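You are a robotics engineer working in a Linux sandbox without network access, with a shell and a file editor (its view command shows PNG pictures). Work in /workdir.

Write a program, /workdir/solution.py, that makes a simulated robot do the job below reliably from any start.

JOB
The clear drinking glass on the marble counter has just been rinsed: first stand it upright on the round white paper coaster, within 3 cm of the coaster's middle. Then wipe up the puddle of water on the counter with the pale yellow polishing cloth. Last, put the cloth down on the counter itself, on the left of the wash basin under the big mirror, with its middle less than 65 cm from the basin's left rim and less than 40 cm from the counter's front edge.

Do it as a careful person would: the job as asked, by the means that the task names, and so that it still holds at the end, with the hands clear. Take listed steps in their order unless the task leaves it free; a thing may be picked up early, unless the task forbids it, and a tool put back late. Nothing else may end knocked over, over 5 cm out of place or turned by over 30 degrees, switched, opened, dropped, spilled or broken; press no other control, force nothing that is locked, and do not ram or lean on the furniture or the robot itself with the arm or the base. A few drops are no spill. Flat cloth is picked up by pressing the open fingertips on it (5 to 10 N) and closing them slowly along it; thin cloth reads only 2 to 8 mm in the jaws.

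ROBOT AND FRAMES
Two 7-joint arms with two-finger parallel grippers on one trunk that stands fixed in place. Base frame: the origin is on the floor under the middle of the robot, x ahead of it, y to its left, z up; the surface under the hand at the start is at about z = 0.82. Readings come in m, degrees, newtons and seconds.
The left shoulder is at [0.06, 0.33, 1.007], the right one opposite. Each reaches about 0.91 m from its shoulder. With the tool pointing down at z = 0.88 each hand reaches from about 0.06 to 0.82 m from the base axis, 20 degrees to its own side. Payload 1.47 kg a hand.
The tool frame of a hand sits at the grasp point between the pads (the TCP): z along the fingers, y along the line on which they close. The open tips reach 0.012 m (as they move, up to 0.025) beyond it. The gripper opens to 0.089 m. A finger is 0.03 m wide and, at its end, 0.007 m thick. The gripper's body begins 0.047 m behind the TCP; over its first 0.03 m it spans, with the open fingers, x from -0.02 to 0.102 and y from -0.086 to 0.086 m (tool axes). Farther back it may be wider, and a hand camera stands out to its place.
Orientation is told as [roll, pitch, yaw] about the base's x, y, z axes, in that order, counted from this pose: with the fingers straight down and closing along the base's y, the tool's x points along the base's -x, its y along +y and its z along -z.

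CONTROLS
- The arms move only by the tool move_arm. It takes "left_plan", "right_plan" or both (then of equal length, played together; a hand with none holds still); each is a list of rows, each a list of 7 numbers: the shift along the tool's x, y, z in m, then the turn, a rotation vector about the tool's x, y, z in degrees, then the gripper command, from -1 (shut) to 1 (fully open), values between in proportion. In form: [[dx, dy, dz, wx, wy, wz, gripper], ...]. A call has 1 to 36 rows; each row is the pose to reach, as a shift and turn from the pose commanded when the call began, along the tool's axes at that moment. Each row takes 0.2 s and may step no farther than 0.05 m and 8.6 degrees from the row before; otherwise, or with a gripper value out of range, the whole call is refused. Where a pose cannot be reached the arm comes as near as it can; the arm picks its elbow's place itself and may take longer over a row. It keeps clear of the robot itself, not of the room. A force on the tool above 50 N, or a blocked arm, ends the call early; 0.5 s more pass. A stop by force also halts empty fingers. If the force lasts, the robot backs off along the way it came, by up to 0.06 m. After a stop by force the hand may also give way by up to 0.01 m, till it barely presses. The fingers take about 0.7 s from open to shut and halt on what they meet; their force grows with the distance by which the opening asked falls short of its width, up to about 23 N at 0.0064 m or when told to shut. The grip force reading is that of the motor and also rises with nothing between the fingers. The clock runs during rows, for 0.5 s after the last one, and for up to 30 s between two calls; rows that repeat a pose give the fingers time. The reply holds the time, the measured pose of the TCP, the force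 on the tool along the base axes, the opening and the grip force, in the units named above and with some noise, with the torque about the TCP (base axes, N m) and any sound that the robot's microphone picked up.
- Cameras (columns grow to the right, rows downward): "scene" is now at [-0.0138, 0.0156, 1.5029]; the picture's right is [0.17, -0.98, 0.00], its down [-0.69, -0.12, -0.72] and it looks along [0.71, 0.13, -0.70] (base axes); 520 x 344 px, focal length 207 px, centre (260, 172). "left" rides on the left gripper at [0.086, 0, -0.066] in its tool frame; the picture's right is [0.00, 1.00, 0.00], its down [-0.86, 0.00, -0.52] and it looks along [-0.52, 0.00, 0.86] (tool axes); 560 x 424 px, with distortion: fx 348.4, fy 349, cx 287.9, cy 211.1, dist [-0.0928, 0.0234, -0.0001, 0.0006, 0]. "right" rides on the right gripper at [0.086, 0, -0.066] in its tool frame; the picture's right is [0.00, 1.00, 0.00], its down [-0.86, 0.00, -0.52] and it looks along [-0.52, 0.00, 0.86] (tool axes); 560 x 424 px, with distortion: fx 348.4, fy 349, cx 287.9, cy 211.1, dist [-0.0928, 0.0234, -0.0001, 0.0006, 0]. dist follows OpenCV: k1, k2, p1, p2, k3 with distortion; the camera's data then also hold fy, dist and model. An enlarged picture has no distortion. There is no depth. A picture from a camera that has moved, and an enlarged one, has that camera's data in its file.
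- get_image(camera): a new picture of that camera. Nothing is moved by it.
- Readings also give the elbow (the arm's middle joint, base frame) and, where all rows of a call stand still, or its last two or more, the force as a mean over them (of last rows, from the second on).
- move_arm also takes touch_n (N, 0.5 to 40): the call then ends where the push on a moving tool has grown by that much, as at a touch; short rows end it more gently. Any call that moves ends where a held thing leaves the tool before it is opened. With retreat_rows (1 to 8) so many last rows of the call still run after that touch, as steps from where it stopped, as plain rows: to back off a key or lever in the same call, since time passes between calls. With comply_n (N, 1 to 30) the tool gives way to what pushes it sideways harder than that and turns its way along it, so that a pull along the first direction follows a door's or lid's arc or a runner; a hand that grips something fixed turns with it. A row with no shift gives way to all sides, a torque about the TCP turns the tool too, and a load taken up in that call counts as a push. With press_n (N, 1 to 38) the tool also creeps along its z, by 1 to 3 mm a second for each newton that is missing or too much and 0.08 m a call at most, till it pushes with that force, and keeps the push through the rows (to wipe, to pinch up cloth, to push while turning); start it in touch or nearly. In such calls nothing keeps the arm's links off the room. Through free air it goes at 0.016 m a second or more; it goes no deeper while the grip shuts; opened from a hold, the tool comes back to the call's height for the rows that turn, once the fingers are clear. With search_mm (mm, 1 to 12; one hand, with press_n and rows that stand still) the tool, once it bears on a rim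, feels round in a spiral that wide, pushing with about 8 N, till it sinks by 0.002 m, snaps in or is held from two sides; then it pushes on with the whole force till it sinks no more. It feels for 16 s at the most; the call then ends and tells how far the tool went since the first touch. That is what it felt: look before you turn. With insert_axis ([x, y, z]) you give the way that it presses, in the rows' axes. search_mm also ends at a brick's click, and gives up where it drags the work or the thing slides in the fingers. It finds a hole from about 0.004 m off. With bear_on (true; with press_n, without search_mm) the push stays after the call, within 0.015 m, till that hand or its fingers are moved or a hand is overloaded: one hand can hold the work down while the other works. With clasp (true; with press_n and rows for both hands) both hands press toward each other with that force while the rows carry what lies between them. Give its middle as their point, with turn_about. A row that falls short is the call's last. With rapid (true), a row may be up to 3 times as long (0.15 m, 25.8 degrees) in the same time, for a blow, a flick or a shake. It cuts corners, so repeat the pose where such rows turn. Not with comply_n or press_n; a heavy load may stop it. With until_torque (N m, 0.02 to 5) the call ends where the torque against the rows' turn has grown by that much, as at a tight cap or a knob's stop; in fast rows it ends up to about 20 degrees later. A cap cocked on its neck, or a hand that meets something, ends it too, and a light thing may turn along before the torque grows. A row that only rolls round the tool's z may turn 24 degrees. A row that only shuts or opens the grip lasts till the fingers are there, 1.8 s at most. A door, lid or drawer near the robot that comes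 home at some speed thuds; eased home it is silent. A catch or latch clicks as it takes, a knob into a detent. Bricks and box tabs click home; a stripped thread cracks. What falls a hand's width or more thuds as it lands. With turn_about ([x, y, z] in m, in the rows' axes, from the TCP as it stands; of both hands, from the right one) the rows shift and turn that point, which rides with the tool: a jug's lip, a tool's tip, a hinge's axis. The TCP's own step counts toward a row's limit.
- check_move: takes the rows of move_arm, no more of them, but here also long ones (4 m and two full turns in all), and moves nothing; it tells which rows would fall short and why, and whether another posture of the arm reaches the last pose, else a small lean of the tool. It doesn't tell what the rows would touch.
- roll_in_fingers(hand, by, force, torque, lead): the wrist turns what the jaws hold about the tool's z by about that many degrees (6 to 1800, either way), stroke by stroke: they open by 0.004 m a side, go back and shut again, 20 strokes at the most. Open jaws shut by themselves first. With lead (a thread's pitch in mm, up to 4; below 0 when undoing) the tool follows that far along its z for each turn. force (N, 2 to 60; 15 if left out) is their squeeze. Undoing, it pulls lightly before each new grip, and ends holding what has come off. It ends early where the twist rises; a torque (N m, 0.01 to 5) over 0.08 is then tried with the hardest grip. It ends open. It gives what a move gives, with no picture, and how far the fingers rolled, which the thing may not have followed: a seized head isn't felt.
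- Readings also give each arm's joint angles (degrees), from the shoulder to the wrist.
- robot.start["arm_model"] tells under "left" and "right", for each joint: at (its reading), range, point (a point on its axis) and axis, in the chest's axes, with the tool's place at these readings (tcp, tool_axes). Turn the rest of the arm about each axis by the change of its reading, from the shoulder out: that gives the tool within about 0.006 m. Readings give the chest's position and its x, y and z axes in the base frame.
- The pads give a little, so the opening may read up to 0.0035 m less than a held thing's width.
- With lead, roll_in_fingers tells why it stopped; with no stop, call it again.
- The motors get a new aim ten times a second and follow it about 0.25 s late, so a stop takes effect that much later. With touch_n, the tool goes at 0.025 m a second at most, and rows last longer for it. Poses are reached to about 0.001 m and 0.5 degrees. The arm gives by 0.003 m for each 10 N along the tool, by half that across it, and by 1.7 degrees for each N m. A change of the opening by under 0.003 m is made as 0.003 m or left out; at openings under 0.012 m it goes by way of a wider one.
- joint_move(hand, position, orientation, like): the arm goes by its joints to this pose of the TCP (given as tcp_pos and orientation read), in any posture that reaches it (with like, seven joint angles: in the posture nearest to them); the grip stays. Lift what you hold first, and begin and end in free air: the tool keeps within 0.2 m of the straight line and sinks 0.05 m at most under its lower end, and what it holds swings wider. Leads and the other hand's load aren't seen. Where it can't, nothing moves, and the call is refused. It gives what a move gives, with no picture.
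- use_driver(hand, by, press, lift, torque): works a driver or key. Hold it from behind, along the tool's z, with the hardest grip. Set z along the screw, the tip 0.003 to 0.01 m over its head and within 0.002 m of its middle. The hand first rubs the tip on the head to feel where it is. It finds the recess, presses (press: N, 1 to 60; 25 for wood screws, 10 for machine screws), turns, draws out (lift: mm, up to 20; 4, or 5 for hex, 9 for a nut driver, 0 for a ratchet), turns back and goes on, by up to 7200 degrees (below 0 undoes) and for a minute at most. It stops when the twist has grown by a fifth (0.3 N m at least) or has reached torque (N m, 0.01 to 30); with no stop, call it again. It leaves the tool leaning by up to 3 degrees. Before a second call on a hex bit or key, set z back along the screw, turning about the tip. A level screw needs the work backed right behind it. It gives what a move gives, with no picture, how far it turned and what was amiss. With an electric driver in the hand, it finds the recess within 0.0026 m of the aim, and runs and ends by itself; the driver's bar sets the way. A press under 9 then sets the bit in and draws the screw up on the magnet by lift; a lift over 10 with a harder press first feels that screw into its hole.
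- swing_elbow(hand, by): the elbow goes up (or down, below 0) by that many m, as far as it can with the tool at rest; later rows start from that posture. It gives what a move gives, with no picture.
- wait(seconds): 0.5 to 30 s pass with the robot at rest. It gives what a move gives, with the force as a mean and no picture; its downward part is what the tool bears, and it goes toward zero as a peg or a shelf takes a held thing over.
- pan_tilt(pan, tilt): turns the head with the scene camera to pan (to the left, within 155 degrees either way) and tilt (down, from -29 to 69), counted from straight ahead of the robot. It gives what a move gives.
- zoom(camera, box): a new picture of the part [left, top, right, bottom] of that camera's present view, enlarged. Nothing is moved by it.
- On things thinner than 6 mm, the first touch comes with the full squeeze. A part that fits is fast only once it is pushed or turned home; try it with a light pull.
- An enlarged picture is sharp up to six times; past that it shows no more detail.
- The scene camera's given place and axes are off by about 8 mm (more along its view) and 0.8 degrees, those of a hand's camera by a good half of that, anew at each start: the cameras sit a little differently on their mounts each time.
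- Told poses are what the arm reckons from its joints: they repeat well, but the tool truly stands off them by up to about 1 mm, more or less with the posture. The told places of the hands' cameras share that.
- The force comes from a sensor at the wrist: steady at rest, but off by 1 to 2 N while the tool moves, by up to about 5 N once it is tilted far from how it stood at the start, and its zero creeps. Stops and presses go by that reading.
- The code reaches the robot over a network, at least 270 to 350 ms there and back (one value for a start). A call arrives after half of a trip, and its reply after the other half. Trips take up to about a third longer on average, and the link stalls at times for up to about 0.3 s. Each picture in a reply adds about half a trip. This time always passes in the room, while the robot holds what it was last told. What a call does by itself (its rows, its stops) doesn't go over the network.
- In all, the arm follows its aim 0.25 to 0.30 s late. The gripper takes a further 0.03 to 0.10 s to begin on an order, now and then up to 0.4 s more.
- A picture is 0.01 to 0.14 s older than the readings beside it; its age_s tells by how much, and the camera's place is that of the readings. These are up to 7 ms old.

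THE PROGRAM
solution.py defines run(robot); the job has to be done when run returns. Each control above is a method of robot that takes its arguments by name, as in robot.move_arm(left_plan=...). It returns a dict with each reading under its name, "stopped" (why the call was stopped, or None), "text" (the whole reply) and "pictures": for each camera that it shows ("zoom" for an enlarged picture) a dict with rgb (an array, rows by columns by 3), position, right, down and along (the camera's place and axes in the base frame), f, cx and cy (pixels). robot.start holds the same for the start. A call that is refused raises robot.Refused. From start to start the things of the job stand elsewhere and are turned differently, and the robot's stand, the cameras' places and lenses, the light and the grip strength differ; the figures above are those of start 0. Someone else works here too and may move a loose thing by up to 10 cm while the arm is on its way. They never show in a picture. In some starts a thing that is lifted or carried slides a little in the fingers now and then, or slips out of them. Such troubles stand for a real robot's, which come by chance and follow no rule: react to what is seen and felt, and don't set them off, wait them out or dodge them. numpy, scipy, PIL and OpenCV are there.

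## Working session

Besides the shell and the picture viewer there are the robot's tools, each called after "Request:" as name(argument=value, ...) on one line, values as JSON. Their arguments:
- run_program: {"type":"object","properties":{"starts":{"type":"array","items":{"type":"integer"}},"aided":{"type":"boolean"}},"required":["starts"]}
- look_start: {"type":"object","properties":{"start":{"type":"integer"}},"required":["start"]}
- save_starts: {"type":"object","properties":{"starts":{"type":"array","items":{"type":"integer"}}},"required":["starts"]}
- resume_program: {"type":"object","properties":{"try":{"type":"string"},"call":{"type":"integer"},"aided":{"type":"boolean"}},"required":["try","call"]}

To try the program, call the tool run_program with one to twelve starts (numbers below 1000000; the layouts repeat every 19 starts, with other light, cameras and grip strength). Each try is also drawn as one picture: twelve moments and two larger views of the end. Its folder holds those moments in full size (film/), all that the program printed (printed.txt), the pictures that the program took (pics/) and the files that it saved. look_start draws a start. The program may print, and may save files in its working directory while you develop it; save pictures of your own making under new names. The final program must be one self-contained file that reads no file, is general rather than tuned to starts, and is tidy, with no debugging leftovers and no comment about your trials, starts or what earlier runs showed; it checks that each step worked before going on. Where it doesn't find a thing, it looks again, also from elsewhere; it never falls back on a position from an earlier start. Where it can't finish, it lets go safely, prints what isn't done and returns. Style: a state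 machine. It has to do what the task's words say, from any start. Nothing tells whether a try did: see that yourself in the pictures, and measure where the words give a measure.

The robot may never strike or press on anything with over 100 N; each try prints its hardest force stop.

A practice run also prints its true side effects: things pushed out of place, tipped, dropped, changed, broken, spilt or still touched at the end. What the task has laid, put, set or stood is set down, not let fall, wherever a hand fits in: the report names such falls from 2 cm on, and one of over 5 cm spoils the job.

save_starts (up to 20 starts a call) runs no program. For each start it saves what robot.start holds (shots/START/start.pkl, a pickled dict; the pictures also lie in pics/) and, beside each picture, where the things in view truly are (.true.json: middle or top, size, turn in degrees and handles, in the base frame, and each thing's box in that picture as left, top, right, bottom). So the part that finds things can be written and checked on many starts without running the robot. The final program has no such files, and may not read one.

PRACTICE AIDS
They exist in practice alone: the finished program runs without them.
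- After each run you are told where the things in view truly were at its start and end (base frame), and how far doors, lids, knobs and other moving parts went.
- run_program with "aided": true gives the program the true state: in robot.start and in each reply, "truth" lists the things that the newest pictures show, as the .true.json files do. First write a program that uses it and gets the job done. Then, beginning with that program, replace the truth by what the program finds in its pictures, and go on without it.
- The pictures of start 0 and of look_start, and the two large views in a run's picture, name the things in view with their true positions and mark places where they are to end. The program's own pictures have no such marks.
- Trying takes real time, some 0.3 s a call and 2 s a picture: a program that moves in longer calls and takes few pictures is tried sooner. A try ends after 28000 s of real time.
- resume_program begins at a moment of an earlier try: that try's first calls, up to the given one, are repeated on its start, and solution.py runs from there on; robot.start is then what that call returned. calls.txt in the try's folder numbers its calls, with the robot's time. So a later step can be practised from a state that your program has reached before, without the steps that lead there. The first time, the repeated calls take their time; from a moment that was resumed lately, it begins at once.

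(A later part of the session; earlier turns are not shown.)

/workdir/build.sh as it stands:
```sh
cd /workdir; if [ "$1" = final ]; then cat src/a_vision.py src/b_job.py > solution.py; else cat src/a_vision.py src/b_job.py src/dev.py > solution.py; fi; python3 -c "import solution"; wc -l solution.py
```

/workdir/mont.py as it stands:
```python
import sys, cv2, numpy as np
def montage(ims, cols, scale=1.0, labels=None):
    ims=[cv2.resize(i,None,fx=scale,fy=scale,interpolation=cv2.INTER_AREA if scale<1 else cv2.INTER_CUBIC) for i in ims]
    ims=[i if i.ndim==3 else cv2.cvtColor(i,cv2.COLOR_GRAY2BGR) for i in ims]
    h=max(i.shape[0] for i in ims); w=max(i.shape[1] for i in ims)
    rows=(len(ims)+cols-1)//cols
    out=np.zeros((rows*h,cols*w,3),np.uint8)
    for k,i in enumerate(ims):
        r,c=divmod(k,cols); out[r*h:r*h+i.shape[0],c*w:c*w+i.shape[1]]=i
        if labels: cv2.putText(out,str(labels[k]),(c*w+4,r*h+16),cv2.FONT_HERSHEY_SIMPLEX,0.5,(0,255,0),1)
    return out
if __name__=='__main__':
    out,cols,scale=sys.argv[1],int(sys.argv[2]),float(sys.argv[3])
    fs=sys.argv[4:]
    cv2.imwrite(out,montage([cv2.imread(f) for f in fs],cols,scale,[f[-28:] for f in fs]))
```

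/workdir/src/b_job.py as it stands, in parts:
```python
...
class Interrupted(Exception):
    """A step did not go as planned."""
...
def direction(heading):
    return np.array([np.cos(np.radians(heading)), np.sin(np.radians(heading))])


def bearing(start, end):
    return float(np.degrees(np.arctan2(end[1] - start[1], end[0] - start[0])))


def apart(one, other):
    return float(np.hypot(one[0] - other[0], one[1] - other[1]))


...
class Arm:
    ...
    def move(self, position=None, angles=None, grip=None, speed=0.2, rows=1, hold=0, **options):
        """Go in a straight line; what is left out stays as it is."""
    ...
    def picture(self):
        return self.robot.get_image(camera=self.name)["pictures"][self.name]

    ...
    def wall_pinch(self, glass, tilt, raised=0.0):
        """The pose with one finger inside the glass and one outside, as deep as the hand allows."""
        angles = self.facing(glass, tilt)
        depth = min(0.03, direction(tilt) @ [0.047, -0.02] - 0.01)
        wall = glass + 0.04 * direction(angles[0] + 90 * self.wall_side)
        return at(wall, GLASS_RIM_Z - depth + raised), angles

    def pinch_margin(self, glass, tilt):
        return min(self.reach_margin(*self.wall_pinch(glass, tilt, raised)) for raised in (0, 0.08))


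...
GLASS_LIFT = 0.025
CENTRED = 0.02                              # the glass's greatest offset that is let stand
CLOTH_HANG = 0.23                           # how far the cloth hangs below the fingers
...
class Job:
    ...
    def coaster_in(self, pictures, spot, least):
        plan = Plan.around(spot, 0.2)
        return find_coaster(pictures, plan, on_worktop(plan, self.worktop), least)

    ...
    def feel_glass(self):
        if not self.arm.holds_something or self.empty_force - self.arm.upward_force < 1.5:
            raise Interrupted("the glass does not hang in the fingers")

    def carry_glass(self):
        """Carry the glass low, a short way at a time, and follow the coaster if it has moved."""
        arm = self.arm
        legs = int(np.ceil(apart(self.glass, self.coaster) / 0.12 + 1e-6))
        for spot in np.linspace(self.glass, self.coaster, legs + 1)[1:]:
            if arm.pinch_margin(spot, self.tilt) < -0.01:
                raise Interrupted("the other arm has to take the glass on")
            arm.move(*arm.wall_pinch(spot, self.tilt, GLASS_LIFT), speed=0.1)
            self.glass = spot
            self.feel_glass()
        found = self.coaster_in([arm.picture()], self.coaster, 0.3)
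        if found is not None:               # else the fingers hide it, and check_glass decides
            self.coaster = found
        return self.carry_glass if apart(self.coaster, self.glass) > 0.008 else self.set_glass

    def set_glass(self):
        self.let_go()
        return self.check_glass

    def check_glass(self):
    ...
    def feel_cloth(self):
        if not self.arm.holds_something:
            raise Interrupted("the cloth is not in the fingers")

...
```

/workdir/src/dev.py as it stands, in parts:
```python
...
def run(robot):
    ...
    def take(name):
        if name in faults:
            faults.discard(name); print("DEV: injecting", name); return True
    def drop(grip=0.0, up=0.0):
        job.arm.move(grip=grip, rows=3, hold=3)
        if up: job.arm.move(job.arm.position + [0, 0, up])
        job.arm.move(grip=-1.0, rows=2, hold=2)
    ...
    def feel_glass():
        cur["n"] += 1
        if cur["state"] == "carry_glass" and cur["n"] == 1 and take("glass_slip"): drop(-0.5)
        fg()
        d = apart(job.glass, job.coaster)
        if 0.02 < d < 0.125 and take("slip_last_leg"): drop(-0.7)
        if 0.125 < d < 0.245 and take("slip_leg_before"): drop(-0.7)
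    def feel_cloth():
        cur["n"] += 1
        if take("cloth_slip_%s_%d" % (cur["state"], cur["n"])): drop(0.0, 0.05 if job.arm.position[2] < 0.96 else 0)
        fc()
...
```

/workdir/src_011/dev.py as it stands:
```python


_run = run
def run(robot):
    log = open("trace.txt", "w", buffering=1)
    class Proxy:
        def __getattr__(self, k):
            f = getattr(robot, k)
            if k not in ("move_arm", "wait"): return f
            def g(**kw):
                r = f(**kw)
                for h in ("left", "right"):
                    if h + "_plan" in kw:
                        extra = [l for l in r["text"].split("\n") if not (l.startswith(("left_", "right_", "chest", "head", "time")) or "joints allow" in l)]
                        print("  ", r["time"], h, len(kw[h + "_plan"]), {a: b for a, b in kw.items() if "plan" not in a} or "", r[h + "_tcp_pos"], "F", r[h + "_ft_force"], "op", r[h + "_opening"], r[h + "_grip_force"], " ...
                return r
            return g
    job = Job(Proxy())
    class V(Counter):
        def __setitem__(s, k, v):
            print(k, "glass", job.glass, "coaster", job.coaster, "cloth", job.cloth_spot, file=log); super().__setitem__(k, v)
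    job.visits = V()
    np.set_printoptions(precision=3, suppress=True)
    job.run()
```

```bash
cd /workdir && cut -c1-200 runs/023_start3/trace.txt | sed -n 8,75p | sed 's/ q \[.*\]//' ; ls runs/023_start3/pics | grep -E 'left.png|right.png' | tr '\n' ' '; for s in 0 1 2 4 5; do echo == $s; grep -B3 -A5 '^recover' runs/023_start$s/trace.txt | cut -c1-130 | sed 's/ q \[.*//' ; done
```

```text
   25.4 right 13  [0.497, -0.2147, 0.9988] F [0.2, -0.6, 0.1] op 0.0888 0.1 
grasp_glass glass [ 0.544 -0.21 ] coaster [0.4   0.306] cloth None
   27.4 right 2  [0.5341, -0.1708, 0.959] F [0.3, -0.4, -0.1] op 0.0492 0.1 
   32.1 right 5 {'touch_n': 5} [0.5322, -0.1774, 0.8806] F [0.1, -0.4, 0.1] op 0.0492 0.1 
   34.9 right 3  [0.5321, -0.1782, 0.8808] F [0.1, -0.2, 0.0] op 0.02 0.1 
   36.6 right 2  [0.5321, -0.1788, 0.8811] F [0.5, -1.5, 0.5] op 0.0089 27.7 
   38.2 right 4  [0.5321, -0.1761, 0.9052] F [0.2, -0.3, -3.2] op 0.0089 27.7 
carry_glass glass [ 0.541 -0.216] coaster [0.4   0.306] cloth None
   40.3 right 6  [0.4948, -0.076, 0.9048] F [0.0, -0.1, -3.0] op 0.0089 28.2 
   42.3 right 6  [0.4608, 0.025, 0.9051] F [0.7, -0.5, -3.6] op 0.0089 27.7 
   44.4 right 6  [0.427, 0.1239, 0.9064] F [-0.1, -0.5, -3.8] op 0.0089 28.1 
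   47.0 right 6  [0.4263, 0.1243, 0.9055] F [0.2, -0.5, -0.3] op 0.0137 0.1 
   49.1 right 4  [0.4262, 0.1241, 0.9055] F [-0.1, -0.6, -0.3] op 0.0081 19.3 
   51.2 right 6  [0.395, 0.2237, 0.906] F [-0.7, -2.0, 1.3] op 0.0081 19.2 
recover glass [0.428 0.202] coaster [0.4   0.306] cloth None
   53.8 right 4 {'touch_n': 3} [0.3949, 0.2248, 0.9056] F [-0.1, -0.1, -0.1] op 0.0081 19.2 stopped in row 1 (right hand): the force on the tool changed by as much as 
   56.9 right 8  [0.3951, 0.224, 0.906] F [0.3, -0.3, -0.4] op 0.0307 0.0 
   58.5 right 4  [0.3949, 0.2246, 0.97] F [0.6, -0.5, -0.7] op 0.0307 0.0 
survey glass [0.428 0.202] coaster [0.4   0.306] cloth None
   65.3 right 23  [0.3038, -0.6706, 1.133] F [0.6, -0.1, 0.1] op 0.0869 0.0 
sight_coaster glass [0.428 0.202] coaster [0.392 0.316] cloth None
   76.4 right 25  [0.374, 0.2828, 0.9955] F [0.5, -0.6, -0.3] op 0.0869 0.1 
sight_glass glass [0.428 0.202] coaster [0.4   0.306] cloth None
   78.4 right 3  [0.3977, 0.1824, 0.9986] F [0.3, -0.8, -0.7] op 0.0869 0.1 
grasp_glass glass [0.427 0.205] coaster [0.4   0.306] cloth None
   80.2 right 2  [0.3946, 0.2275, 0.9607] F [0.3, -0.5, -0.5] op 0.0492 0.1 
   83.3 right 6 {'touch_n': 5} [0.3949, 0.229, 0.9323] F [-0.6, -1.1, 0.5] op 0.0492 0.0 stopped in row 3 (right hand): the force on the tool changed by as much as was 
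recover glass [0.427 0.205] coaster [0.4   0.306] cloth None
   85.9 right 2  [0.3949, 0.2283, 0.9692] F [0.5, -0.6, -0.5] op 0.0492 0.2 
survey glass [0.427 0.205] coaster [0.4   0.306] cloth None
   93.0 right 23  [0.298, -0.67, 1.1303] F [0.3, -0.3, 0.2] op 0.0884 0.0 
sight_coaster glass [0.427 0.205] coaster [0.398 0.323] cloth None
   104.0 right 25  [0.3837, 0.2899, 0.9968] F [0.1, -0.6, -0.5] op 0.0884 0.0 
sight_glass glass [0.427 0.205] coaster [0.4   0.306] cloth None
   105.9 right 3  [0.3532, 0.1921, 0.9989] F [0.8, -0.9, -1.0] op 0.0884 0.1 
grasp_glass glass [0.376 0.207] coaster [0.4   0.306] cloth None
   107.8 right 2  [0.4091, 0.1879, 0.9602] F [0.6, -0.7, 0.1] op 0.0492 0.1 
   112.5 right 5 {'touch_n': 5} [0.4082, 0.1881, 0.8806] F [0.3, -0.6, -0.7] op 0.0492 0.1 
   114.6 right 3  [0.4084, 0.1881, 0.881] F [0.5, -0.6, -0.6] op 0.0204 0.1 
   116.3 right 2  [0.4093, 0.188, 0.8821] F [1.9, -0.3, 2.0] op 0.0089 27.6 
   117.9 right 4  [0.4063, 0.189, 0.9045] F [0.2, -0.4, -3.6] op 0.0089 28.2 
carry_glass glass [0.373 0.209] coaster [0.4   0.306] cloth None
   120.7 right 6  [0.4362, 0.2876, 0.9065] F [0.2, -0.4, -3.7] op 0.0089 27.9 
set_glass glass [0.4   0.306] coaster [0.4   0.305] cloth None
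   123.5 right 4 {'touch_n': 3} [0.4358, 0.2885, 0.8827] F [0.1, -0.2, -2.5] op 0.0089 27.3 stopped in row 4 (right hand): the force on the tool changed by as much as w
   126.9 right 8  [0.4356, 0.2876, 0.882] F [0.2, -0.5, -0.6] op 0.0311 0.1 
   128.7 right 5  [0.4346, 0.2873, 0.9698] F [0.4, -0.4, -0.7] op 0.0311 0.1 
check_glass glass [0.4   0.306] coaster [0.4   0.305] cloth None
   130.0 right 2  [0.3829, 0.2726, 0.9789] F [1.0, -0.8, -1.3] op 0.0888 0.0 
<lambda> glass [0.399 0.307] coaster [0.4   0.306] cloth None
   137.6 right 24  [0.3015, -0.6696, 1.1289] F [0.5, -0.3, -0.3] op 0.0888 0.0 
000_left.png 000_right.png 013_right.png 015_right.png 018_right.png 050_right.png 052_right.png 054_right.png 071_right.png 073_right.png 075_right.png 083_right.png 089_right.png == 0
   42.4 right 6  [0.5783, 0.127, 0.9091] F [-0.3, 1.1, 0.7] op 0.0137 0.7
   44.5 right 4  [0.5788, 0.126, 0.9091] F [0.4, -1.4, -0.2] op 0.0079 17.1
   46.4 right 5  [0.5584, 0.2198, 0.9092] F [-0.2, -1.7, 1.5] op 0.0079 17.0
recover glass [0.588 0.191] coaster [0.588 0.191] cloth None
   49.2 right 4 {'touch_n': 3} [0.5583, 0.2198, 0.909] F [-0.1, 0.1, 0.9] op 0.0079 17.5
   52.3 right 8  [0.5588, 0.2201, 0.909] F [0.3, -0.4, -0.1] op 0.031 0.1
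   53.9 right 4  [0.5591, 0.22, 0.97] F [0.4, -0.8, -0.4] op 0.031 0.1
survey glass [0.588 0.191] coaster [0.588 0.191] cloth None
   61.1 right 24  [0.3007, -0.6703, 1.1333] F [0.4, -0.4, 0.1] op 0.0864 0.2
== 1
   42.5 left 6  [0.5709, 0.1109, 0.9037] F [0.1, 1.0, 1.2] op 0.0135 1.2
   44.6 left 4  [0.5708, 0.1101, 0.9037] F [-1.7, 0.4, 0.6] op 0.0075 19.2
   46.7 left 6  [0.6115, 0.2095, 0.9034] F [-1.2, 0.1, 0.7] op 0.0075 18.5
recover glass [0.6  0.17] coaster [0.648 0.264] cloth None
   49.4 left 4 {'touch_n': 3} [0.6115, 0.2093, 0.9035] F [-0.4, 0.5, 1.1] op 0.0075 18.6
   51.9 left 8  [0.6117, 0.209, 0.9035] F [-0.5, 0.1, 0.6] op 0.0312 0.0
   53.6 left 4  [0.6112, 0.209, 0.9697] F [-0.6, 0.1, 0.0] op 0.0312 0.0
survey glass [0.6  0.17] coaster [0.648 0.264] cloth None
   59.0 left 15  [0.3006, 0.6704, 1.1296] F [0.0, -0.2, 0.4] op 0.0888 0.0
== 2
   52.0 left 6  [0.6505, 0.3359, 0.9158] F [0.5, 0.8, 0.2] op 0.0127 0.6
   54.0 left 4  [0.6502, 0.3363, 0.9157] F [0.2, 0.2, 0.0] op 0.0076 18.4
   56.1 left 6  [0.6388, 0.4373, 0.9164] F [-0.2, -0.5, 0.0] op 0.0076 18.6
recover glass [0.643 0.397] coaster [0.643 0.397] cloth None
   58.8 left 4 {'touch_n': 3} [0.6392, 0.4372, 0.9157] F [0.8, 0.0, -0.1] op 0.0076 18.1
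   61.4 left 8  [0.6392, 0.4369, 0.9156] F [0.1, -0.1, -0.2] op 0.0308 0.0
   62.9 left 3  [0.6383, 0.4365, 0.9701] F [0.2, -0.2, -0.7] op 0.0308 0.1
survey glass [0.643 0.397] coaster [0.643 0.397] cloth None
   67.7 left 12  [0.2996, 0.6683, 1.1316] F [-0.2, 0.0, -0.1] op 0.0888 0.1
== 4
   48.8 right 6  [0.4983, 0.0465, 0.9021] F [-0.9, 0.2, 0.3] op 0.0137 0.8
   50.9 right 4  [0.4986, 0.0466, 0.902] F [-0.1, -1.6, -0.1] op 0.0076 22.4
   53.0 right 6  [0.4609, 0.1407, 0.9032] F [-0.1, -1.2, -1.5] op 0.0076 22.2
recover glass [0.49  0.113] coaster [0.456 0.21 ] cloth None
   55.7 right 4 {'touch_n': 3} [0.4607, 0.1409, 0.9032] F [-1.3, -0.4, -0.2] op 0.0076 22.4
   58.9 right 8  [0.4602, 0.1408, 0.9033] F [-0.2, -0.3, -0.1] op 0.0307 0.1
   60.7 right 4  [0.4608, 0.1408, 0.9699] F [0.1, -0.3, -0.3] op 0.0307 0.1
survey glass [0.49  0.113] coaster [0.456 0.21 ] cloth None
   67.4 right 22  [0.2984, -0.6708, 1.1299] F [-0.3, -0.3, -0.1] op 0.0888 0.0
== 5
   42.5 right 6  [0.4545, 0.0263, 0.9037] F [-0.1, -0.1, 0.1] op 0.0131 0.1
   44.6 right 4  [0.4544, 0.0259, 0.9042] F [-0.6, -0.3, 0.9] op 0.0076 20.6
   46.6 right 6  [0.4535, 0.1335, 0.9044] F [-0.7, -1.5, 3.2] op 0.0072 21.0
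recover glass [0.482 0.105] coaster [0.482 0.105] cloth None
   49.1 right 4 {'touch_n': 3} [0.453, 0.1335, 0.9044] F [-0.4, 0.1, 1.5] op 0.0072 20.7
   51.7 right 8  [0.4542, 0.1324, 0.9044] F [0.1, 0.1, 0.1] op 0.0308 0.0
   53.4 right 4  [0.4532, 0.1334, 0.9694] F [0.1, -0.1, -0.1] op 0.0308 0.1
survey glass [0.482 0.105] coaster [0.482 0.105] cloth None
   59.9 right 21  [0.3033, -0.6713, 1.1326] F [0.2, 0.1, 0.0] op 0.0887 0.1
```

```bash
cd /workdir && python3 mont.py tmp/m.png 2 0.8 runs/023_start3/pics/052_right.png runs/023_start3/pics/054_right.png runs/023_start3/pics/073_right.png runs/023_start3/pics/075_right.png; cat > tmp/scan2.py <<'E'
import glob,re,numpy as np
W=[]
for f in sorted(glob.glob('runs/01[0-4]*/trace.txt')+glob.glob('runs/022*/trace.txt')):
    L=open(f).read().split('\n'); st=None; e=None
    for i,l in enumerate(L):
        if not l.startswith(' '): st=l.split(' ')[0]; continue
        if "'touch_n': 5" in l:
            m=re.search(r'F \[(.*?)\]',L[i-1]); e=float(m.group(1).split(',')[2]) if m else None
        if st=='carry_glass' and e is not None:
            m=re.search(r'F \[(.*?)\] op (\S+) (\S+)',l); W.append((round(e-float(m.group(1).split(',')[2]),1),f[5:-10]))
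w=np.array([x[0] for x in W]); print(len(w),w.mean(),w.std(),sorted(W)[:16])
E
python3 tmp/scan2.py
```

```text
161 2.953416149068323 0.7777999755562045 [(-2.5, '013_start43'), (-0.7, '012_start21'), (-0.4, '014_start48'), (-0.3, '014_start48'), (-0.1, '012_start21'), (0.4, '013_start43'), (2.4, '011_start25'), (2.5, '011_start19'), (2.5, '011_start35'), (2.5, '012_start25'), (2.5, '012_start25'), (2.5, '013_start44'), (2.5, '013_start44'), (2.6, '011_start19'), (2.6, '011_start25'), (2.6, '011_start35')]
```

View /workdir/tmp/m.png

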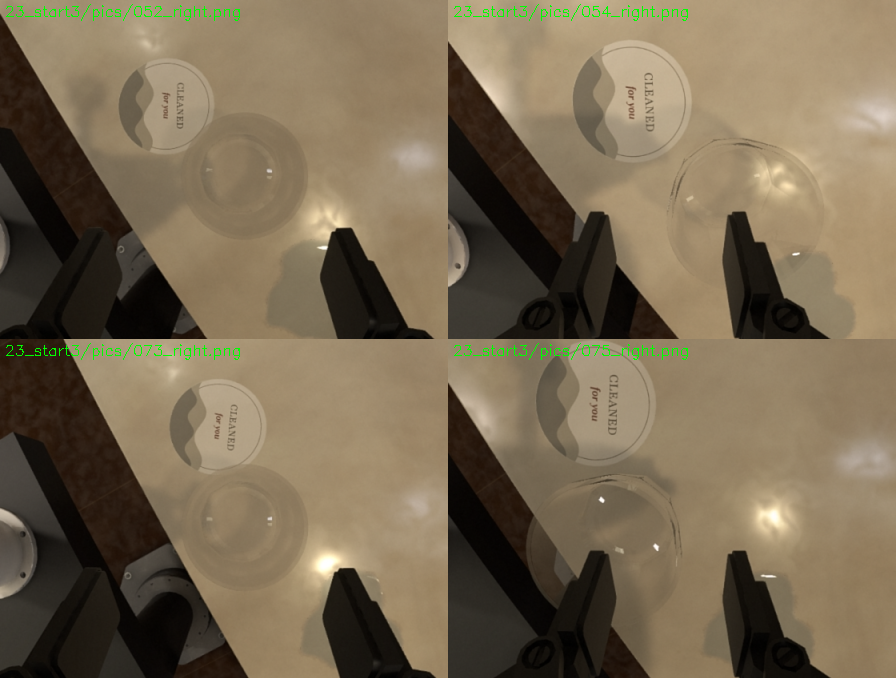

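```bash
cd /workdir && python3 - <<'E'
s=open('src/b_job.py').read()
old=s[s.index('    def carry_glass(self):'):s.index('        found = self.coaster_in([arm.picture()], self.coaster, 0.3)')]
new='''    def carry_glass(self):
        """Carry the glass low, feeling for its weight, and follow the coaster if it has moved.

        A glass that has slid down in the fingers would push the coaster along, so the last
        steps are short, and they sink a little, so that such a glass bears on the counter.
        """
        arm = self.arm
        back = direction(bearing(self.coaster, self.glass))
        gap = apart(self.glass, self.coaster)
        while gap > 0:
            gap = max(gap - np.clip(gap - CLEAR_OF_COASTER, 0.025, 0.12), 0.0)
            spot = self.coaster + gap * back
            if arm.pinch_margin(spot, self.tilt) < -0.01:
                raise Interrupted("the other arm has to take the glass on")
            raised = np.interp(gap, (0, CLEAR_OF_COASTER), (GLASS_LIFT - 0.006, GLASS_LIFT))
            arm.move(*arm.wall_pinch(spot, self.tilt, raised), speed=0.1)
            self.glass = spot
            self.feel_glass()
'''
s=s.replace(old,new)
old='CENTRED = 0.02 '
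new='CLEAR_OF_COASTER = 0.098                    # between the middles of glass and coaster\n'+old
s=s.replace(old,new,1)
s=s.replace('self.empty_force - self.arm.upward_force < 1.5','self.empty_force - self.arm.upward_force < 1.8')
open('src/b_job.py','w').write(s)
s=open('src/dev.py').read()
old=s[s.index('        if 0.02 < d < 0.125'):s.index('    def feel_cloth():')]
new='''        for name, lo, hi in (("slip0", 0.1, 0.23), ("slip1", 0.075, 0.1), ("slip2", 0.05, 0.075), ("slip3", 0.025, 0.05), ("slip4", 0.001, 0.025)):
            if lo < d <= hi and take(name): drop(-0.7)
            if lo < d <= hi and take(name + "h"): drop(-0.7); job.arm.move(job.arm.position + [0, 0, 0.0012]); print("weight", job.empty_force - job.arm.upward_force)
'''
s=s.replace(old,new)
open('src/dev.py','w').write(s)
E
sh build.sh; i=0; for f in slip1 slip1 slip2 slip2 slip3 slip3 slip4 slip0 slip1h slip1h slip0h slip2h; do i=$((i+1)); echo "$f glass_only" > tmp/faults/f$(printf %02d $i); done; ls tmp/faults
```

```text
1084 solution.py
f01
f02
f03
f04
f05
f06
f07
f08
f09
f10
f11
f12
```

Request:
run_program(starts=[2,5,6,7,8,9,10,11,12,13,14,15])

```text
start 2: the program ran to its end; ended at 107 s after 65 calls; force stops 0; side effects: none; picture: runs/024_start2/film.png
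truly, at the start (base frame, m): drinking glass middle [0.632, -0.153, 0.864], turned -15.0 degrees; right coaster top [0.646, 0.399, 0.82], turned -177.0 degrees; polishing cloth middle [0.871, -0.058, 0.919], its own corners [[0.962, 0.049, 0.921], [0.964, -0.166, 0.921], [0.959, -0.171, 0.918], [0.999, 0.071, 0.918]], 54% lying open; wash counter top [0.56, 0.08, 0.82], turned -90.0 degrees
truly, at the end (base frame, m): drinking glass middle [0.645, 0.399, 0.864], turned 33.0 degrees; right coaster top [0.646, 0.399, 0.82], turned -177.0 degrees; polishing cloth middle [0.871, -0.058, 0.919], its own corners [[0.962, 0.049, 0.921], [0.964, -0.166, 0.921], [0.959, -0.171, 0.918], [0.999, 0.071, 0.918]], 54% lying open; wash counter top [0.56, 0.08, 0.82], turned -90.0 degrees
truly, parts that move: top supply drawer slides from 0 (shut) to 360 (open) mm: 0 at the start, 0 to 0 on the way, 0 at the end; bamboo box drawer slides from 0 (shut) to 150 (open) mm: 0 at the start, 0 to 0 on the way, 0 at the end; mirror light button slides from 0 (shut) to 4 (open) mm: -0 at the start, -0 to -0 on the way, -0 at the end
DEV FAULT: slip0 glass_only
DEV: injecting slip0
carry_glass: the glass does not hang in the fingers
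The glass is not under the hand; looking again.
Not done: wipe up the puddle; put the cloth down left of the basin.

start 5: the program ran to its end; ended at 103 s after 59 calls; force stops 0; side effects: none; picture: runs/024_start5/film.png
truly, at the start (base frame, m): drinking glass middle [0.466, -0.334, 0.864], turned -91.0 degrees; right coaster top [0.478, 0.105, 0.82], turned 8.0 degrees; polishing cloth middle [0.871, -0.158, 0.919], its own corners [[0.962, -0.051, 0.921], [0.964, -0.266, 0.921], [0.959, -0.271, 0.918], [0.999, -0.029, 0.918]], 54% lying open; wash counter top [0.56, -0.02, 0.82], turned -90.0 degrees; paper coaster middle [0.478, 0.105, 0.82], turned -12.0 degrees; top supply drawer middle [0.564, 0.04, 0.643], slid to 0.0 (shut 0.0, open 0.36)
truly, at the end (base frame, m): drinking glass middle [0.482, 0.107, 0.864], turned -28.0 degrees; right coaster top [0.478, 0.105, 0.82], turned 10.0 degrees; polishing cloth middle [0.871, -0.158, 0.919], its own corners [[0.962, -0.051, 0.921], [0.964, -0.266, 0.921], [0.959, -0.271, 0.918], [0.999, -0.029, 0.918]], 54% lying open; wash counter top [0.56, -0.02, 0.82], turned -90.0 degrees
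truly, parts that move: top supply drawer slides from 0 (shut) to 360 (open) mm: 0 at the start, 0 to 0 on the way, 0 at the end; bamboo box drawer slides from 0 (shut) to 150 (open) mm: 0 at the start, 0 to 0 on the way, 0 at the end
DEV FAULT: slip2 glass_only
DEV: injecting slip2
carry_glass: the glass does not hang in the fingers
Not done: wipe up the puddle; put the cloth down left of the basin.

start 6: the program ran to its end; ended at 111 s after 65 calls; force stops 0; side effects: none; picture: runs/024_start6/film.png
truly, at the start (base frame, m): drinking glass middle [0.636, -0.163, 0.864], turned 96.0 degrees; right coaster top [0.682, 0.164, 0.82], turned 170.0 degrees; polishing cloth middle [0.821, -0.108, 0.919], its own corners [[0.912, -0.001, 0.921], [0.914, -0.216, 0.921], [0.909, -0.221, 0.918], [0.949, 0.021, 0.918]], 54% lying open; wash counter top [0.51, 0.03, 0.82], turned -90.0 degrees; paper coaster middle [0.682, 0.164, 0.82], turned 149.0 degrees; top supply drawer middle [0.514, 0.09, 0.643], slid to 0.0 (shut 0.0, open 0.36)
truly, at the end (base frame, m): drinking glass middle [0.684, 0.162, 0.864], turned 128.0 degrees; right coaster top [0.681, 0.163, 0.82], turned 170.0 degrees; polishing cloth middle [0.821, -0.108, 0.919], its own corners [[0.912, -0.001, 0.921], [0.914, -0.216, 0.921], [0.909, -0.221, 0.918], [0.949, 0.021, 0.918]], 54% lying open; wash counter top [0.51, 0.03, 0.82], turned -90.0 degrees
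truly, parts that move: top supply drawer slides from 0 (shut) to 360 (open) mm: 0 at the start, 0 to 0 on the way, 0 at the end; bamboo box drawer slides from 0 (shut) to 150 (open) mm: 0 at the start, 0 to 0 on the way, 0 at the end; mirror light button slides from 0 (shut) to 4 (open) mm: -0 at the start, -0 to -0 on the way, -0 at the end
DEV FAULT: slip1 glass_only
The glass is not under the hand; looking again.
DEV: injecting slip1
carry_glass: the glass does not hang in the fingers
Not done: wipe up the puddle; put the cloth down left of the basin.

start 7: the program ran to its end; ended at 113 s after 59 calls; force stops 0; side effects: none; picture: runs/024_start7/film.png
truly, at the start (base frame, m): drinking glass middle [0.571, -0.223, 0.864], turned 51.0 degrees; right coaster top [0.641, 0.157, 0.82], turned -152.0 degrees; polishing cloth middle [0.871, -0.108, 0.919], its own corners [[0.962, -0.001, 0.921], [0.964, -0.216, 0.921], [0.959, -0.221, 0.918], [0.999, 0.021, 0.918]], 54% lying open; wash counter top [0.56, 0.03, 0.82], turned -90.0 degrees; paper coaster middle [0.641, 0.157, 0.82], turned -173.0 degrees
truly, at the end (base frame, m): drinking glass middle [0.645, 0.16, 0.864], turned 96.0 degrees; right coaster top [0.641, 0.157, 0.82], turned -152.0 degrees; polishing cloth middle [0.871, -0.108, 0.919], its own corners [[0.962, -0.001, 0.921], [0.964, -0.216, 0.921], [0.959, -0.221, 0.918], [0.999, 0.021, 0.918]], 54% lying open; wash counter top [0.56, 0.03, 0.82], turned -90.0 degrees
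truly, parts that move: top supply drawer slides from 0 (shut) to 360 (open) mm: 0 at the start, 0 to 0 on the way, 0 at the end; bamboo box drawer slides from 0 (shut) to 150 (open) mm: 0 at the start, 0 to 0 on the way, 0 at the end; mirror light button slides from 0 (shut) to 4 (open) mm: -0 at the start, -0 to -0 on the way, -0 at the end
DEV FAULT: slip1 glass_only
DEV: injecting slip1
carry_glass: the glass does not hang in the fingers
Not done: wipe up the puddle; put the cloth down left of the basin.

start 8: the program ran to its end; ended at 139 s after 71 calls; force stops 0; side effects: none; picture: runs/024_start8/film.png
truly, at the start (base frame, m): drinking glass middle [0.591, -0.1, 0.864], turned 10.0 degrees; right coaster top [0.57, 0.147, 0.82], turned -47.0 degrees; polishing cloth middle [0.771, -0.108, 0.919], its own corners [[0.862, -0.001, 0.921], [0.864, -0.216, 0.921], [0.859, -0.221, 0.918], [0.899, 0.021, 0.918]], 54% lying open; wash counter top [0.46, 0.03, 0.82], turned -90.0 degrees; paper coaster middle [0.57, 0.147, 0.82], turned -67.0 degrees
truly, at the end (base frame, m): drinking glass middle [0.572, 0.158, 0.864], turned 64.0 degrees; right coaster top [0.57, 0.153, 0.82], turned -44.0 degrees; polishing cloth middle [0.771, -0.108, 0.919], its own corners [[0.862, -0.001, 0.921], [0.864, -0.216, 0.921], [0.859, -0.221, 0.918], [0.899, 0.021, 0.918]], 54% lying open; wash counter top [0.46, 0.03, 0.82], turned -90.0 degrees; hair dryer middle [0.686, 0.745, 0.857], turned -90.0 degrees
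truly, parts that move: bamboo box drawer slides from 0 (shut) to 150 (open) mm: 0 at the start, 0 to 0 on the way, 0 at the end; top supply drawer slides from 0 (shut) to 360 (open) mm: 0 at the start, 0 to 0 on the way, 0 at the end; mirror light button slides from 0 (shut) to 4 (open) mm: -0 at the start, -0 to -0 on the way, -0 at the end
DEV FAULT: slip3 glass_only
DEV: injecting slip3
carry_glass: the glass does not hang in the fingers
The glass is not under the hand; looking again.
The glass is not under the hand; looking again.
The glass is not under the hand; looking again.
Not done: wipe up the puddle; put the cloth down left of the basin.

start 9: the program ran to its end; ended at 121 s after 72 calls; force stops 0; side effects: drinking glass was let fall 2 cm into its place; picture: runs/024_start9/film.png
truly, at the start (base frame, m): drinking glass middle [0.656, -0.221, 0.864], turned -85.0 degrees; right coaster top [0.454, 0.167, 0.82], turned -7.0 degrees; polishing cloth middle [0.871, -0.108, 0.919], its own corners [[0.962, -0.001, 0.921], [0.964, -0.215, 0.921], [0.959, -0.22, 0.918], [0.999, 0.022, 0.918]], 54% lying open; wash counter top [0.56, 0.03, 0.82], turned -90.0 degrees; paper coaster middle [0.454, 0.167, 0.82], turned -28.0 degrees
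truly, at the end (base frame, m): drinking glass middle [0.475, 0.13, 0.864], turned -47.0 degrees; right coaster top [0.454, 0.167, 0.82], turned -7.0 degrees; polishing cloth middle [0.871, -0.108, 0.919], its own corners [[0.962, -0.001, 0.921], [0.964, -0.215, 0.921], [0.959, -0.22, 0.918], [0.999, 0.022, 0.918]], 54% lying open; wash counter top [0.56, 0.03, 0.82], turned -90.0 degrees
truly, parts that move: top supply drawer slides from 0 (shut) to 360 (open) mm: 0 at the start, 0 to 0 on the way, 0 at the end; bamboo box drawer slides from 0 (shut) to 150 (open) mm: 0 at the start, 0 to 0 on the way, 0 at the end; wash basin stopper turns from 0 (shut) to 90 (open) degrees: 90 at the start, 90 to 90 on the way, 90 at the end
DEV FAULT: slip2h glass_only
DEV: injecting slip2h
weight 1.5
carry_glass: the glass does not hang in the fingers
The glass is not under the hand; looking again.
The glass is not under the hand; looking again.
The glass is not under the hand; looking again.
The glass is not under the hand; looking again.
The glass is not under the hand; looking again.
The glass is not under the hand; looking again.
The glass is not under the hand; looking again.
Giving up at sight_glass.
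Not done: stand the glass on the coaster; wipe up the puddle; put the cloth down left of the basin.

start 10: the program ran to its end; ended at 106 s after 59 calls; force stops 0; side effects: none; picture: runs/024_start10/film.png
truly, at the start (base frame, m): drinking glass middle [0.696, -0.071, 0.864], turned 56.0 degrees; right coaster top [0.668, 0.082, 0.82], turned 149.0 degrees; polishing cloth middle [0.871, -0.158, 0.919], its own corners [[0.962, -0.051, 0.921], [0.964, -0.266, 0.921], [0.959, -0.271, 0.918], [0.999, -0.029, 0.918]], 54% lying open; wash counter top [0.56, -0.02, 0.82], turned -90.0 degrees; paper coaster middle [0.668, 0.082, 0.82], turned 128.0 degrees
truly, at the end (base frame, m): drinking glass middle [0.67, 0.083, 0.864], turned 78.0 degrees; right coaster top [0.668, 0.082, 0.82], turned 149.0 degrees; polishing cloth middle [0.871, -0.158, 0.919], its own corners [[0.962, -0.051, 0.921], [0.964, -0.266, 0.921], [0.959, -0.271, 0.918], [0.999, -0.029, 0.918]], 54% lying open; wash counter top [0.56, -0.02, 0.82], turned -90.0 degrees
truly, parts that move: bamboo box drawer slides from 0 (shut) to 150 (open) mm: 0 at the start, 0 to 0 on the way, 0 at the end; top supply drawer slides from 0 (shut) to 360 (open) mm: 0 at the start, 0 to 0 on the way, 0 at the end; mirror light button slides from 0 (shut) to 4 (open) mm: -0 at the start, -0 to -0 on the way, -0 at the end
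DEV FAULT: slip0h glass_only
DEV: injecting slip0h
weight 0.2
carry_glass: the glass does not hang in the fingers
Not done: wipe up the puddle; put the cloth down left of the basin.

start 11: the program ran to its end; ended at 101 s after 59 calls; force stops 0; side effects: none; picture: runs/024_start11/film.png
truly, at the start (base frame, m): drinking glass middle [0.636, 0.018, 0.864], turned -87.0 degrees; right coaster top [0.509, 0.301, 0.82], turned -23.0 degrees; polishing cloth middle [0.871, -0.158, 0.919], its own corners [[0.962, -0.051, 0.921], [0.964, -0.266, 0.921], [0.959, -0.271, 0.918], [0.999, -0.029, 0.918]], 54% lying open; wash counter top [0.56, -0.02, 0.82], turned -90.0 degrees; paper coaster middle [0.509, 0.301, 0.82], turned -44.0 degrees
truly, at the end (base frame, m): drinking glass middle [0.514, 0.308, 0.864], turned -46.0 degrees; right coaster top [0.509, 0.301, 0.82], turned -23.0 degrees; polishing cloth middle [0.871, -0.158, 0.919], its own corners [[0.962, -0.051, 0.921], [0.964, -0.266, 0.921], [0.959, -0.271, 0.918], [0.999, -0.029, 0.918]], 54% lying open; wash counter top [0.56, -0.02, 0.82], turned -90.0 degrees
truly, parts that move: top supply drawer slides from 0 (shut) to 360 (open) mm: 0 at the start, 0 to 0 on the way, 0 at the end; bamboo box drawer slides from 0 (shut) to 150 (open) mm: 0 at the start, 0 to 0 on the way, 0 at the end
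DEV FAULT: slip1h glass_only
DEV: injecting slip1h
weight 1.1
carry_glass: the glass does not hang in the fingers
Not done: wipe up the puddle; put the cloth down left of the basin.

start 12: the program ran to its end; ended at 86 s after 48 calls; force stops 0; side effects: none; picture: runs/024_start12/film.png
truly, at the start (base frame, m): drinking glass middle [0.478, -0.045, 0.864], turned -104.0 degrees; right coaster top [0.622, 0.179, 0.82], turned -161.0 degrees; polishing cloth middle [0.771, -0.058, 0.919], its own corners [[0.862, 0.049, 0.921], [0.864, -0.165, 0.921], [0.859, -0.17, 0.918], [0.899, 0.072, 0.918]], 54% lying open; wash counter top [0.46, 0.08, 0.82], turned -90.0 degrees; bamboo box drawer middle [0.752, -0.045, 0.853], slid to 0.0 (shut 0.0, open 0.15); paper coaster middle [0.622, 0.179, 0.82], turned 178.0 degrees; bamboo box middle [0.79, -0.045, 0.868], turned -90.0 degrees; soap dish middle [0.775, -0.305, 0.826], turned -108.0 degrees; guest soap middle [0.784, -0.303, 0.835], turned -60.0 degrees
truly, at the end (base frame, m): drinking glass middle [0.622, 0.176, 0.864], turned -72.0 degrees; right coaster top [0.622, 0.179, 0.82], turned -161.0 degrees; polishing cloth middle [0.771, -0.058, 0.919], its own corners [[0.862, 0.049, 0.921], [0.864, -0.165, 0.921], [0.859, -0.17, 0.918], [0.899, 0.072, 0.918]], 54% lying open; wash counter top [0.46, 0.08, 0.82], turned -90.0 degrees
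truly, parts that move: bamboo box drawer slides from 0 (shut) to 150 (open) mm: 0 at the start, 0 to 0 on the way, 0 at the end; mirror light button slides from 0 (shut) to 4 (open) mm: -0 at the start, -0 to -0 on the way, -0 at the end; top supply drawer slides from 0 (shut) to 360 (open) mm: 0 at the start, 0 to 0 on the way, 0 at the end
DEV FAULT: slip4 glass_only
DEV: injecting slip4
carry_glass: the glass does not hang in the fingers
Not done: wipe up the puddle; put the cloth down left of the basin.

start 13: the program ran to its end; ended at 101 s after 62 calls; force stops 0; side effects: none; picture: runs/024_start13/film.png
truly, at the start (base frame, m): drinking glass middle [0.464, -0.141, 0.864], turned 109.0 degrees; right coaster top [0.607, 0.341, 0.82], turned -108.0 degrees; polishing cloth middle [0.771, -0.058, 0.919], its own corners [[0.862, 0.049, 0.921], [0.864, -0.166, 0.921], [0.859, -0.171, 0.918], [0.899, 0.071, 0.918]], 54% lying open; wash counter top [0.46, 0.08, 0.82], turned -90.0 degrees; paper coaster middle [0.607, 0.341, 0.82], turned -128.0 degrees; bamboo box drawer middle [0.752, -0.046, 0.853], slid to 0.0 (shut 0.0, open 0.15)
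truly, at the end (base frame, m): drinking glass middle [0.609, 0.338, 0.864], turned 154.0 degrees; right coaster top [0.607, 0.341, 0.82], turned -108.0 degrees; polishing cloth middle [0.771, -0.058, 0.919], its own corners [[0.862, 0.049, 0.921], [0.864, -0.166, 0.921], [0.859, -0.171, 0.918], [0.899, 0.071, 0.918]], 54% lying open; wash counter top [0.46, 0.08, 0.82], turned -90.0 degrees
truly, parts that move: bamboo box drawer slides from 0 (shut) to 150 (open) mm: 0 at the start, 0 to 0 on the way, 0 at the end; top supply drawer slides from 0 (shut) to 360 (open) mm: 0 at the start, 0 to 0 on the way, 0 at the end; mirror light button slides from 0 (shut) to 4 (open) mm: -0 at the start, -0 to -0 on the way, -0 at the end
DEV FAULT: slip1h glass_only
DEV: injecting slip1h
weight 1.0999999999999999
carry_glass: the glass does not hang in the fingers
Not done: wipe up the puddle; put the cloth down left of the basin.

start 14: the program ran to its end; ended at 202 s after 115 calls; force stops 0; side effects: drinking glass was let fall 2 cm into its place; picture: runs/024_start14/film.png
truly, at the start (base frame, m): drinking glass middle [0.482, -0.221, 0.864], turned -105.0 degrees; right coaster top [0.47, 0.176, 0.82], turned -144.0 degrees; polishing cloth middle [0.871, -0.108, 0.919], its own corners [[0.962, -0.001, 0.921], [0.964, -0.216, 0.921], [0.959, -0.221, 0.918], [0.999, 0.021, 0.918]], 54% lying open; wash counter top [0.56, 0.03, 0.82], turned -90.0 degrees; paper coaster middle [0.47, 0.176, 0.82], turned -165.0 degrees
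truly, at the end (base frame, m): drinking glass middle [0.481, 0.134, 0.864], turned -56.0 degrees; right coaster top [0.47, 0.176, 0.82], turned -144.0 degrees; polishing cloth middle [0.871, -0.108, 0.919], its own corners [[0.962, -0.001, 0.921], [0.964, -0.216, 0.921], [0.959, -0.221, 0.918], [0.999, 0.021, 0.918]], 54% lying open; wash counter top [0.56, 0.03, 0.82], turned -90.0 degrees
truly, parts that move: top supply drawer slides from 0 (shut) to 360 (open) mm: 0 at the start, 0 to 0 on the way, 0 at the end; bamboo box drawer slides from 0 (shut) to 150 (open) mm: 0 at the start, 0 to 0 on the way, 0 at the end; wash basin stopper turns from 0 (shut) to 90 (open) degrees: 90 at the start, 90 to 90 on the way, 90 at the end; mirror light button slides from 0 (shut) to 4 (open) mm: -0 at the start, -0 to -0 on the way, -0 at the end; hair dryer switch slides from 0 (shut) to 16 (open) mm: -0 at the start, -0 to -0 on the way, -0 at the end
DEV FAULT: slip2 glass_only
The glass is not under the hand; looking again.
DEV: injecting slip2
carry_glass: the glass does not hang in the fingers
The glass is not under the hand; looking again.
The glass is not under the hand; looking again.
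The glass is not under the hand; looking again.
The glass is not under the hand; looking again.
The glass is not under the hand; looking again.
Giving up at sight_glass.
Not done: stand the glass on the coaster; wipe up the puddle; put the cloth down left of the basin.

start 15: the program ran to its end; ended at 67 s after 40 calls; force stops 0; side effects: none; picture: runs/024_start15/film.png
truly, at the start (base frame, m): drinking glass middle [0.682, -0.114, 0.864], turned 97.0 degrees; right coaster top [0.704, 0.296, 0.82], turned 146.0 degrees; polishing cloth middle [0.871, -0.108, 0.919], its own corners [[0.962, -0.001, 0.921], [0.964, -0.216, 0.921], [0.959, -0.221, 0.918], [0.999, 0.021, 0.918]], 54% lying open; wash counter top [0.56, 0.03, 0.82], turned -90.0 degrees; wash basin stopper middle [0.702, -0.575, 0.679], turned to 90.0 degrees (shut 0.0, open 90.0)
truly, at the end (base frame, m): drinking glass middle [0.712, 0.276, 0.864], turned 131.0 degrees; right coaster top [0.704, 0.296, 0.82], turned 146.0 degrees; polishing cloth middle [0.871, -0.108, 0.919], its own corners [[0.962, -0.001, 0.921], [0.964, -0.216, 0.921], [0.959, -0.221, 0.918], [0.999, 0.021, 0.918]], 54% lying open; wash counter top [0.56, 0.03, 0.82], turned -90.0 degrees
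truly, parts that move: wash basin stopper turns from 0 (shut) to 90 (open) degrees: 90 at the start, 90 to 90 on the way, 90 at the end; mirror light button slides from 0 (shut) to 4 (open) mm: -0 at the start, -0 to -0 on the way, -0 at the end; top supply drawer slides from 0 (shut) to 360 (open) mm: 0 at the start, 0 to 0 on the way, 0 at the end; bamboo box drawer slides from 0 (shut) to 150 (open) mm: 0 at the start, 0 to 0 on the way, 0 at the end
DEV FAULT: slip3 glass_only
DEV: injecting slip3
carry_glass: the glass does not hang in the fingers
Not done: wipe up the puddle; put the cloth down left of the basin.
```

```bash
cd /workdir && for s in 9 14 8; do echo == $s; grep -v '^ ' runs/024_start$s/trace.txt | sed -n '/^recover/,$p' | cut -c1-80; ls runs/024_start$s/pics | grep -E 'left.png|right.png' | tr '\n' ' '; echo; done
```

```text
== 9
recover glass [0.474 0.128] coaster [0.452 0.17 ] cloth None
survey glass [0.474 0.128] coaster [0.452 0.17 ] cloth None
sight_coaster glass [0.474 0.128] coaster [0.441 0.179] cloth None
sight_glass glass [0.474 0.128] coaster [0.452 0.17 ] cloth None
grasp_glass glass [0.475 0.13 ] coaster [0.452 0.17 ] cloth None
sight_glass glass [0.475 0.13 ] coaster [0.452 0.17 ] cloth None
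grasp_glass glass [0.476 0.13 ] coaster [0.452 0.17 ] cloth None
sight_glass glass [0.476 0.13 ] coaster [0.452 0.17 ] cloth None
grasp_glass glass [0.476 0.13 ] coaster [0.452 0.17 ] cloth None
sight_glass glass [0.476 0.13 ] coaster [0.452 0.17 ] cloth None
grasp_glass glass [0.469 0.135] coaster [0.452 0.17 ] cloth None
sight_glass glass [0.469 0.135] coaster [0.452 0.17 ] cloth None
grasp_glass glass [0.475 0.13 ] coaster [0.452 0.17 ] cloth None
sight_glass glass [0.475 0.13 ] coaster [0.452 0.17 ] cloth None
grasp_glass glass [0.47  0.135] coaster [0.452 0.17 ] cloth None
sight_glass glass [0.47  0.135] coaster [0.452 0.17 ] cloth None
grasp_glass glass [0.471 0.138] coaster [0.452 0.17 ] cloth None
sight_glass glass [0.471 0.138] coaster [0.452 0.17 ] cloth None
000_left.png 000_right.png 013_right.png 015_right.png 018_right.png 053_right.png 055_right.png 058_right.png 060_right.png 062_right.png 065_right.png 067_right.png 069_right.png 072_right.png 074_right.png 077_right.png 079_right.png 081_right.png 084_right.png 086_right.png 
== 14
recover glass [0.479 0.132] coaster [0.47  0.179] cloth None
survey glass [0.479 0.132] coaster [0.47  0.179] cloth None
sight_coaster glass [0.479 0.132] coaster [0.477 0.179] cloth None
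sight_glass glass [0.479 0.132] coaster [0.47  0.179] cloth None
grasp_glass glass [0.477 0.135] coaster [0.47  0.179] cloth None
sight_glass glass [0.477 0.135] coaster [0.47  0.179] cloth None
grasp_glass glass [0.484 0.132] coaster [0.47  0.179] cloth None
sight_glass glass [0.484 0.132] coaster [0.47  0.179] cloth None
grasp_glass glass [0.478 0.136] coaster [0.47  0.179] cloth None
sight_glass glass [0.478 0.136] coaster [0.47  0.179] cloth None
survey glass [0.478 0.136] coaster [0.47  0.179] cloth None
sight_coaster glass [0.478 0.136] coaster [0.477 0.179] cloth None
sight_glass glass [0.478 0.136] coaster [0.471 0.179] cloth None
grasp_glass glass [0.48  0.135] coaster [0.471 0.179] cloth None
sight_glass glass [0.48  0.135] coaster [0.471 0.179] cloth None
grasp_glass glass [0.477 0.136] coaster [0.471 0.179] cloth None
sight_glass glass [0.477 0.136] coaster [0.471 0.179] cloth None
000_left.png 000_right.png 013_right.png 015_right.png 018_right.png 020_right.png 022_right.png 056_right.png 058_right.png 060_right.png 063_right.png 065_right.png 067_right.png 070_right.png 072_right.png 075_right.png 077_right.png 080_right.png 082_right.png 085_right.png 087_right.png 090_right.png 092_right.png 096_left.png 098_left.png 101_left.png 113_left.png 115_left.png 117_left.png 119_left.png 122_left.png 126_right.png 128_right.png 130_right.png 133_right.png 135_right.png 137_right.png 
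== 8
recover glass [0.575 0.126] coaster [0.573 0.149] cloth None
survey glass [0.575 0.126] coaster [0.573 0.149] cloth None
sight_coaster glass [0.575 0.126] coaster [0.55  0.141] cloth None
sight_glass glass [0.575 0.126] coaster [0.572 0.155] cloth None
grasp_glass glass [0.578 0.129] coaster [0.572 0.155] cloth None
sight_glass glass [0.578 0.129] coaster [0.572 0.155] cloth None
grasp_glass glass [0.578 0.127] coaster [0.572 0.155] cloth None
sight_glass glass [0.578 0.127] coaster [0.572 0.155] cloth None
grasp_glass glass [0.577 0.128] coaster [0.572 0.155] cloth None
sight_glass glass [0.577 0.128] coaster [0.572 0.155] cloth None
grasp_glass glass [0.577 0.128] coaster [0.572 0.155] cloth None
carry_glass glass [0.582 0.131] coaster [0.572 0.155] cloth None
set_glass glass [0.572 0.155] coaster [0.573 0.154] cloth None
check_glass glass [0.572 0.155] coaster [0.573 0.154] cloth None
<lambda> glass [0.577 0.158] coaster [0.572 0.155] cloth None
000_left.png 000_right.png 013_right.png 015_right.png 017_right.png 051_right.png 053_right.png 055_right.png 058_right.png 060_right.png 063_right.png 065_right.png 068_right.png 070_right.png 079_right.png 085_right.png 
```

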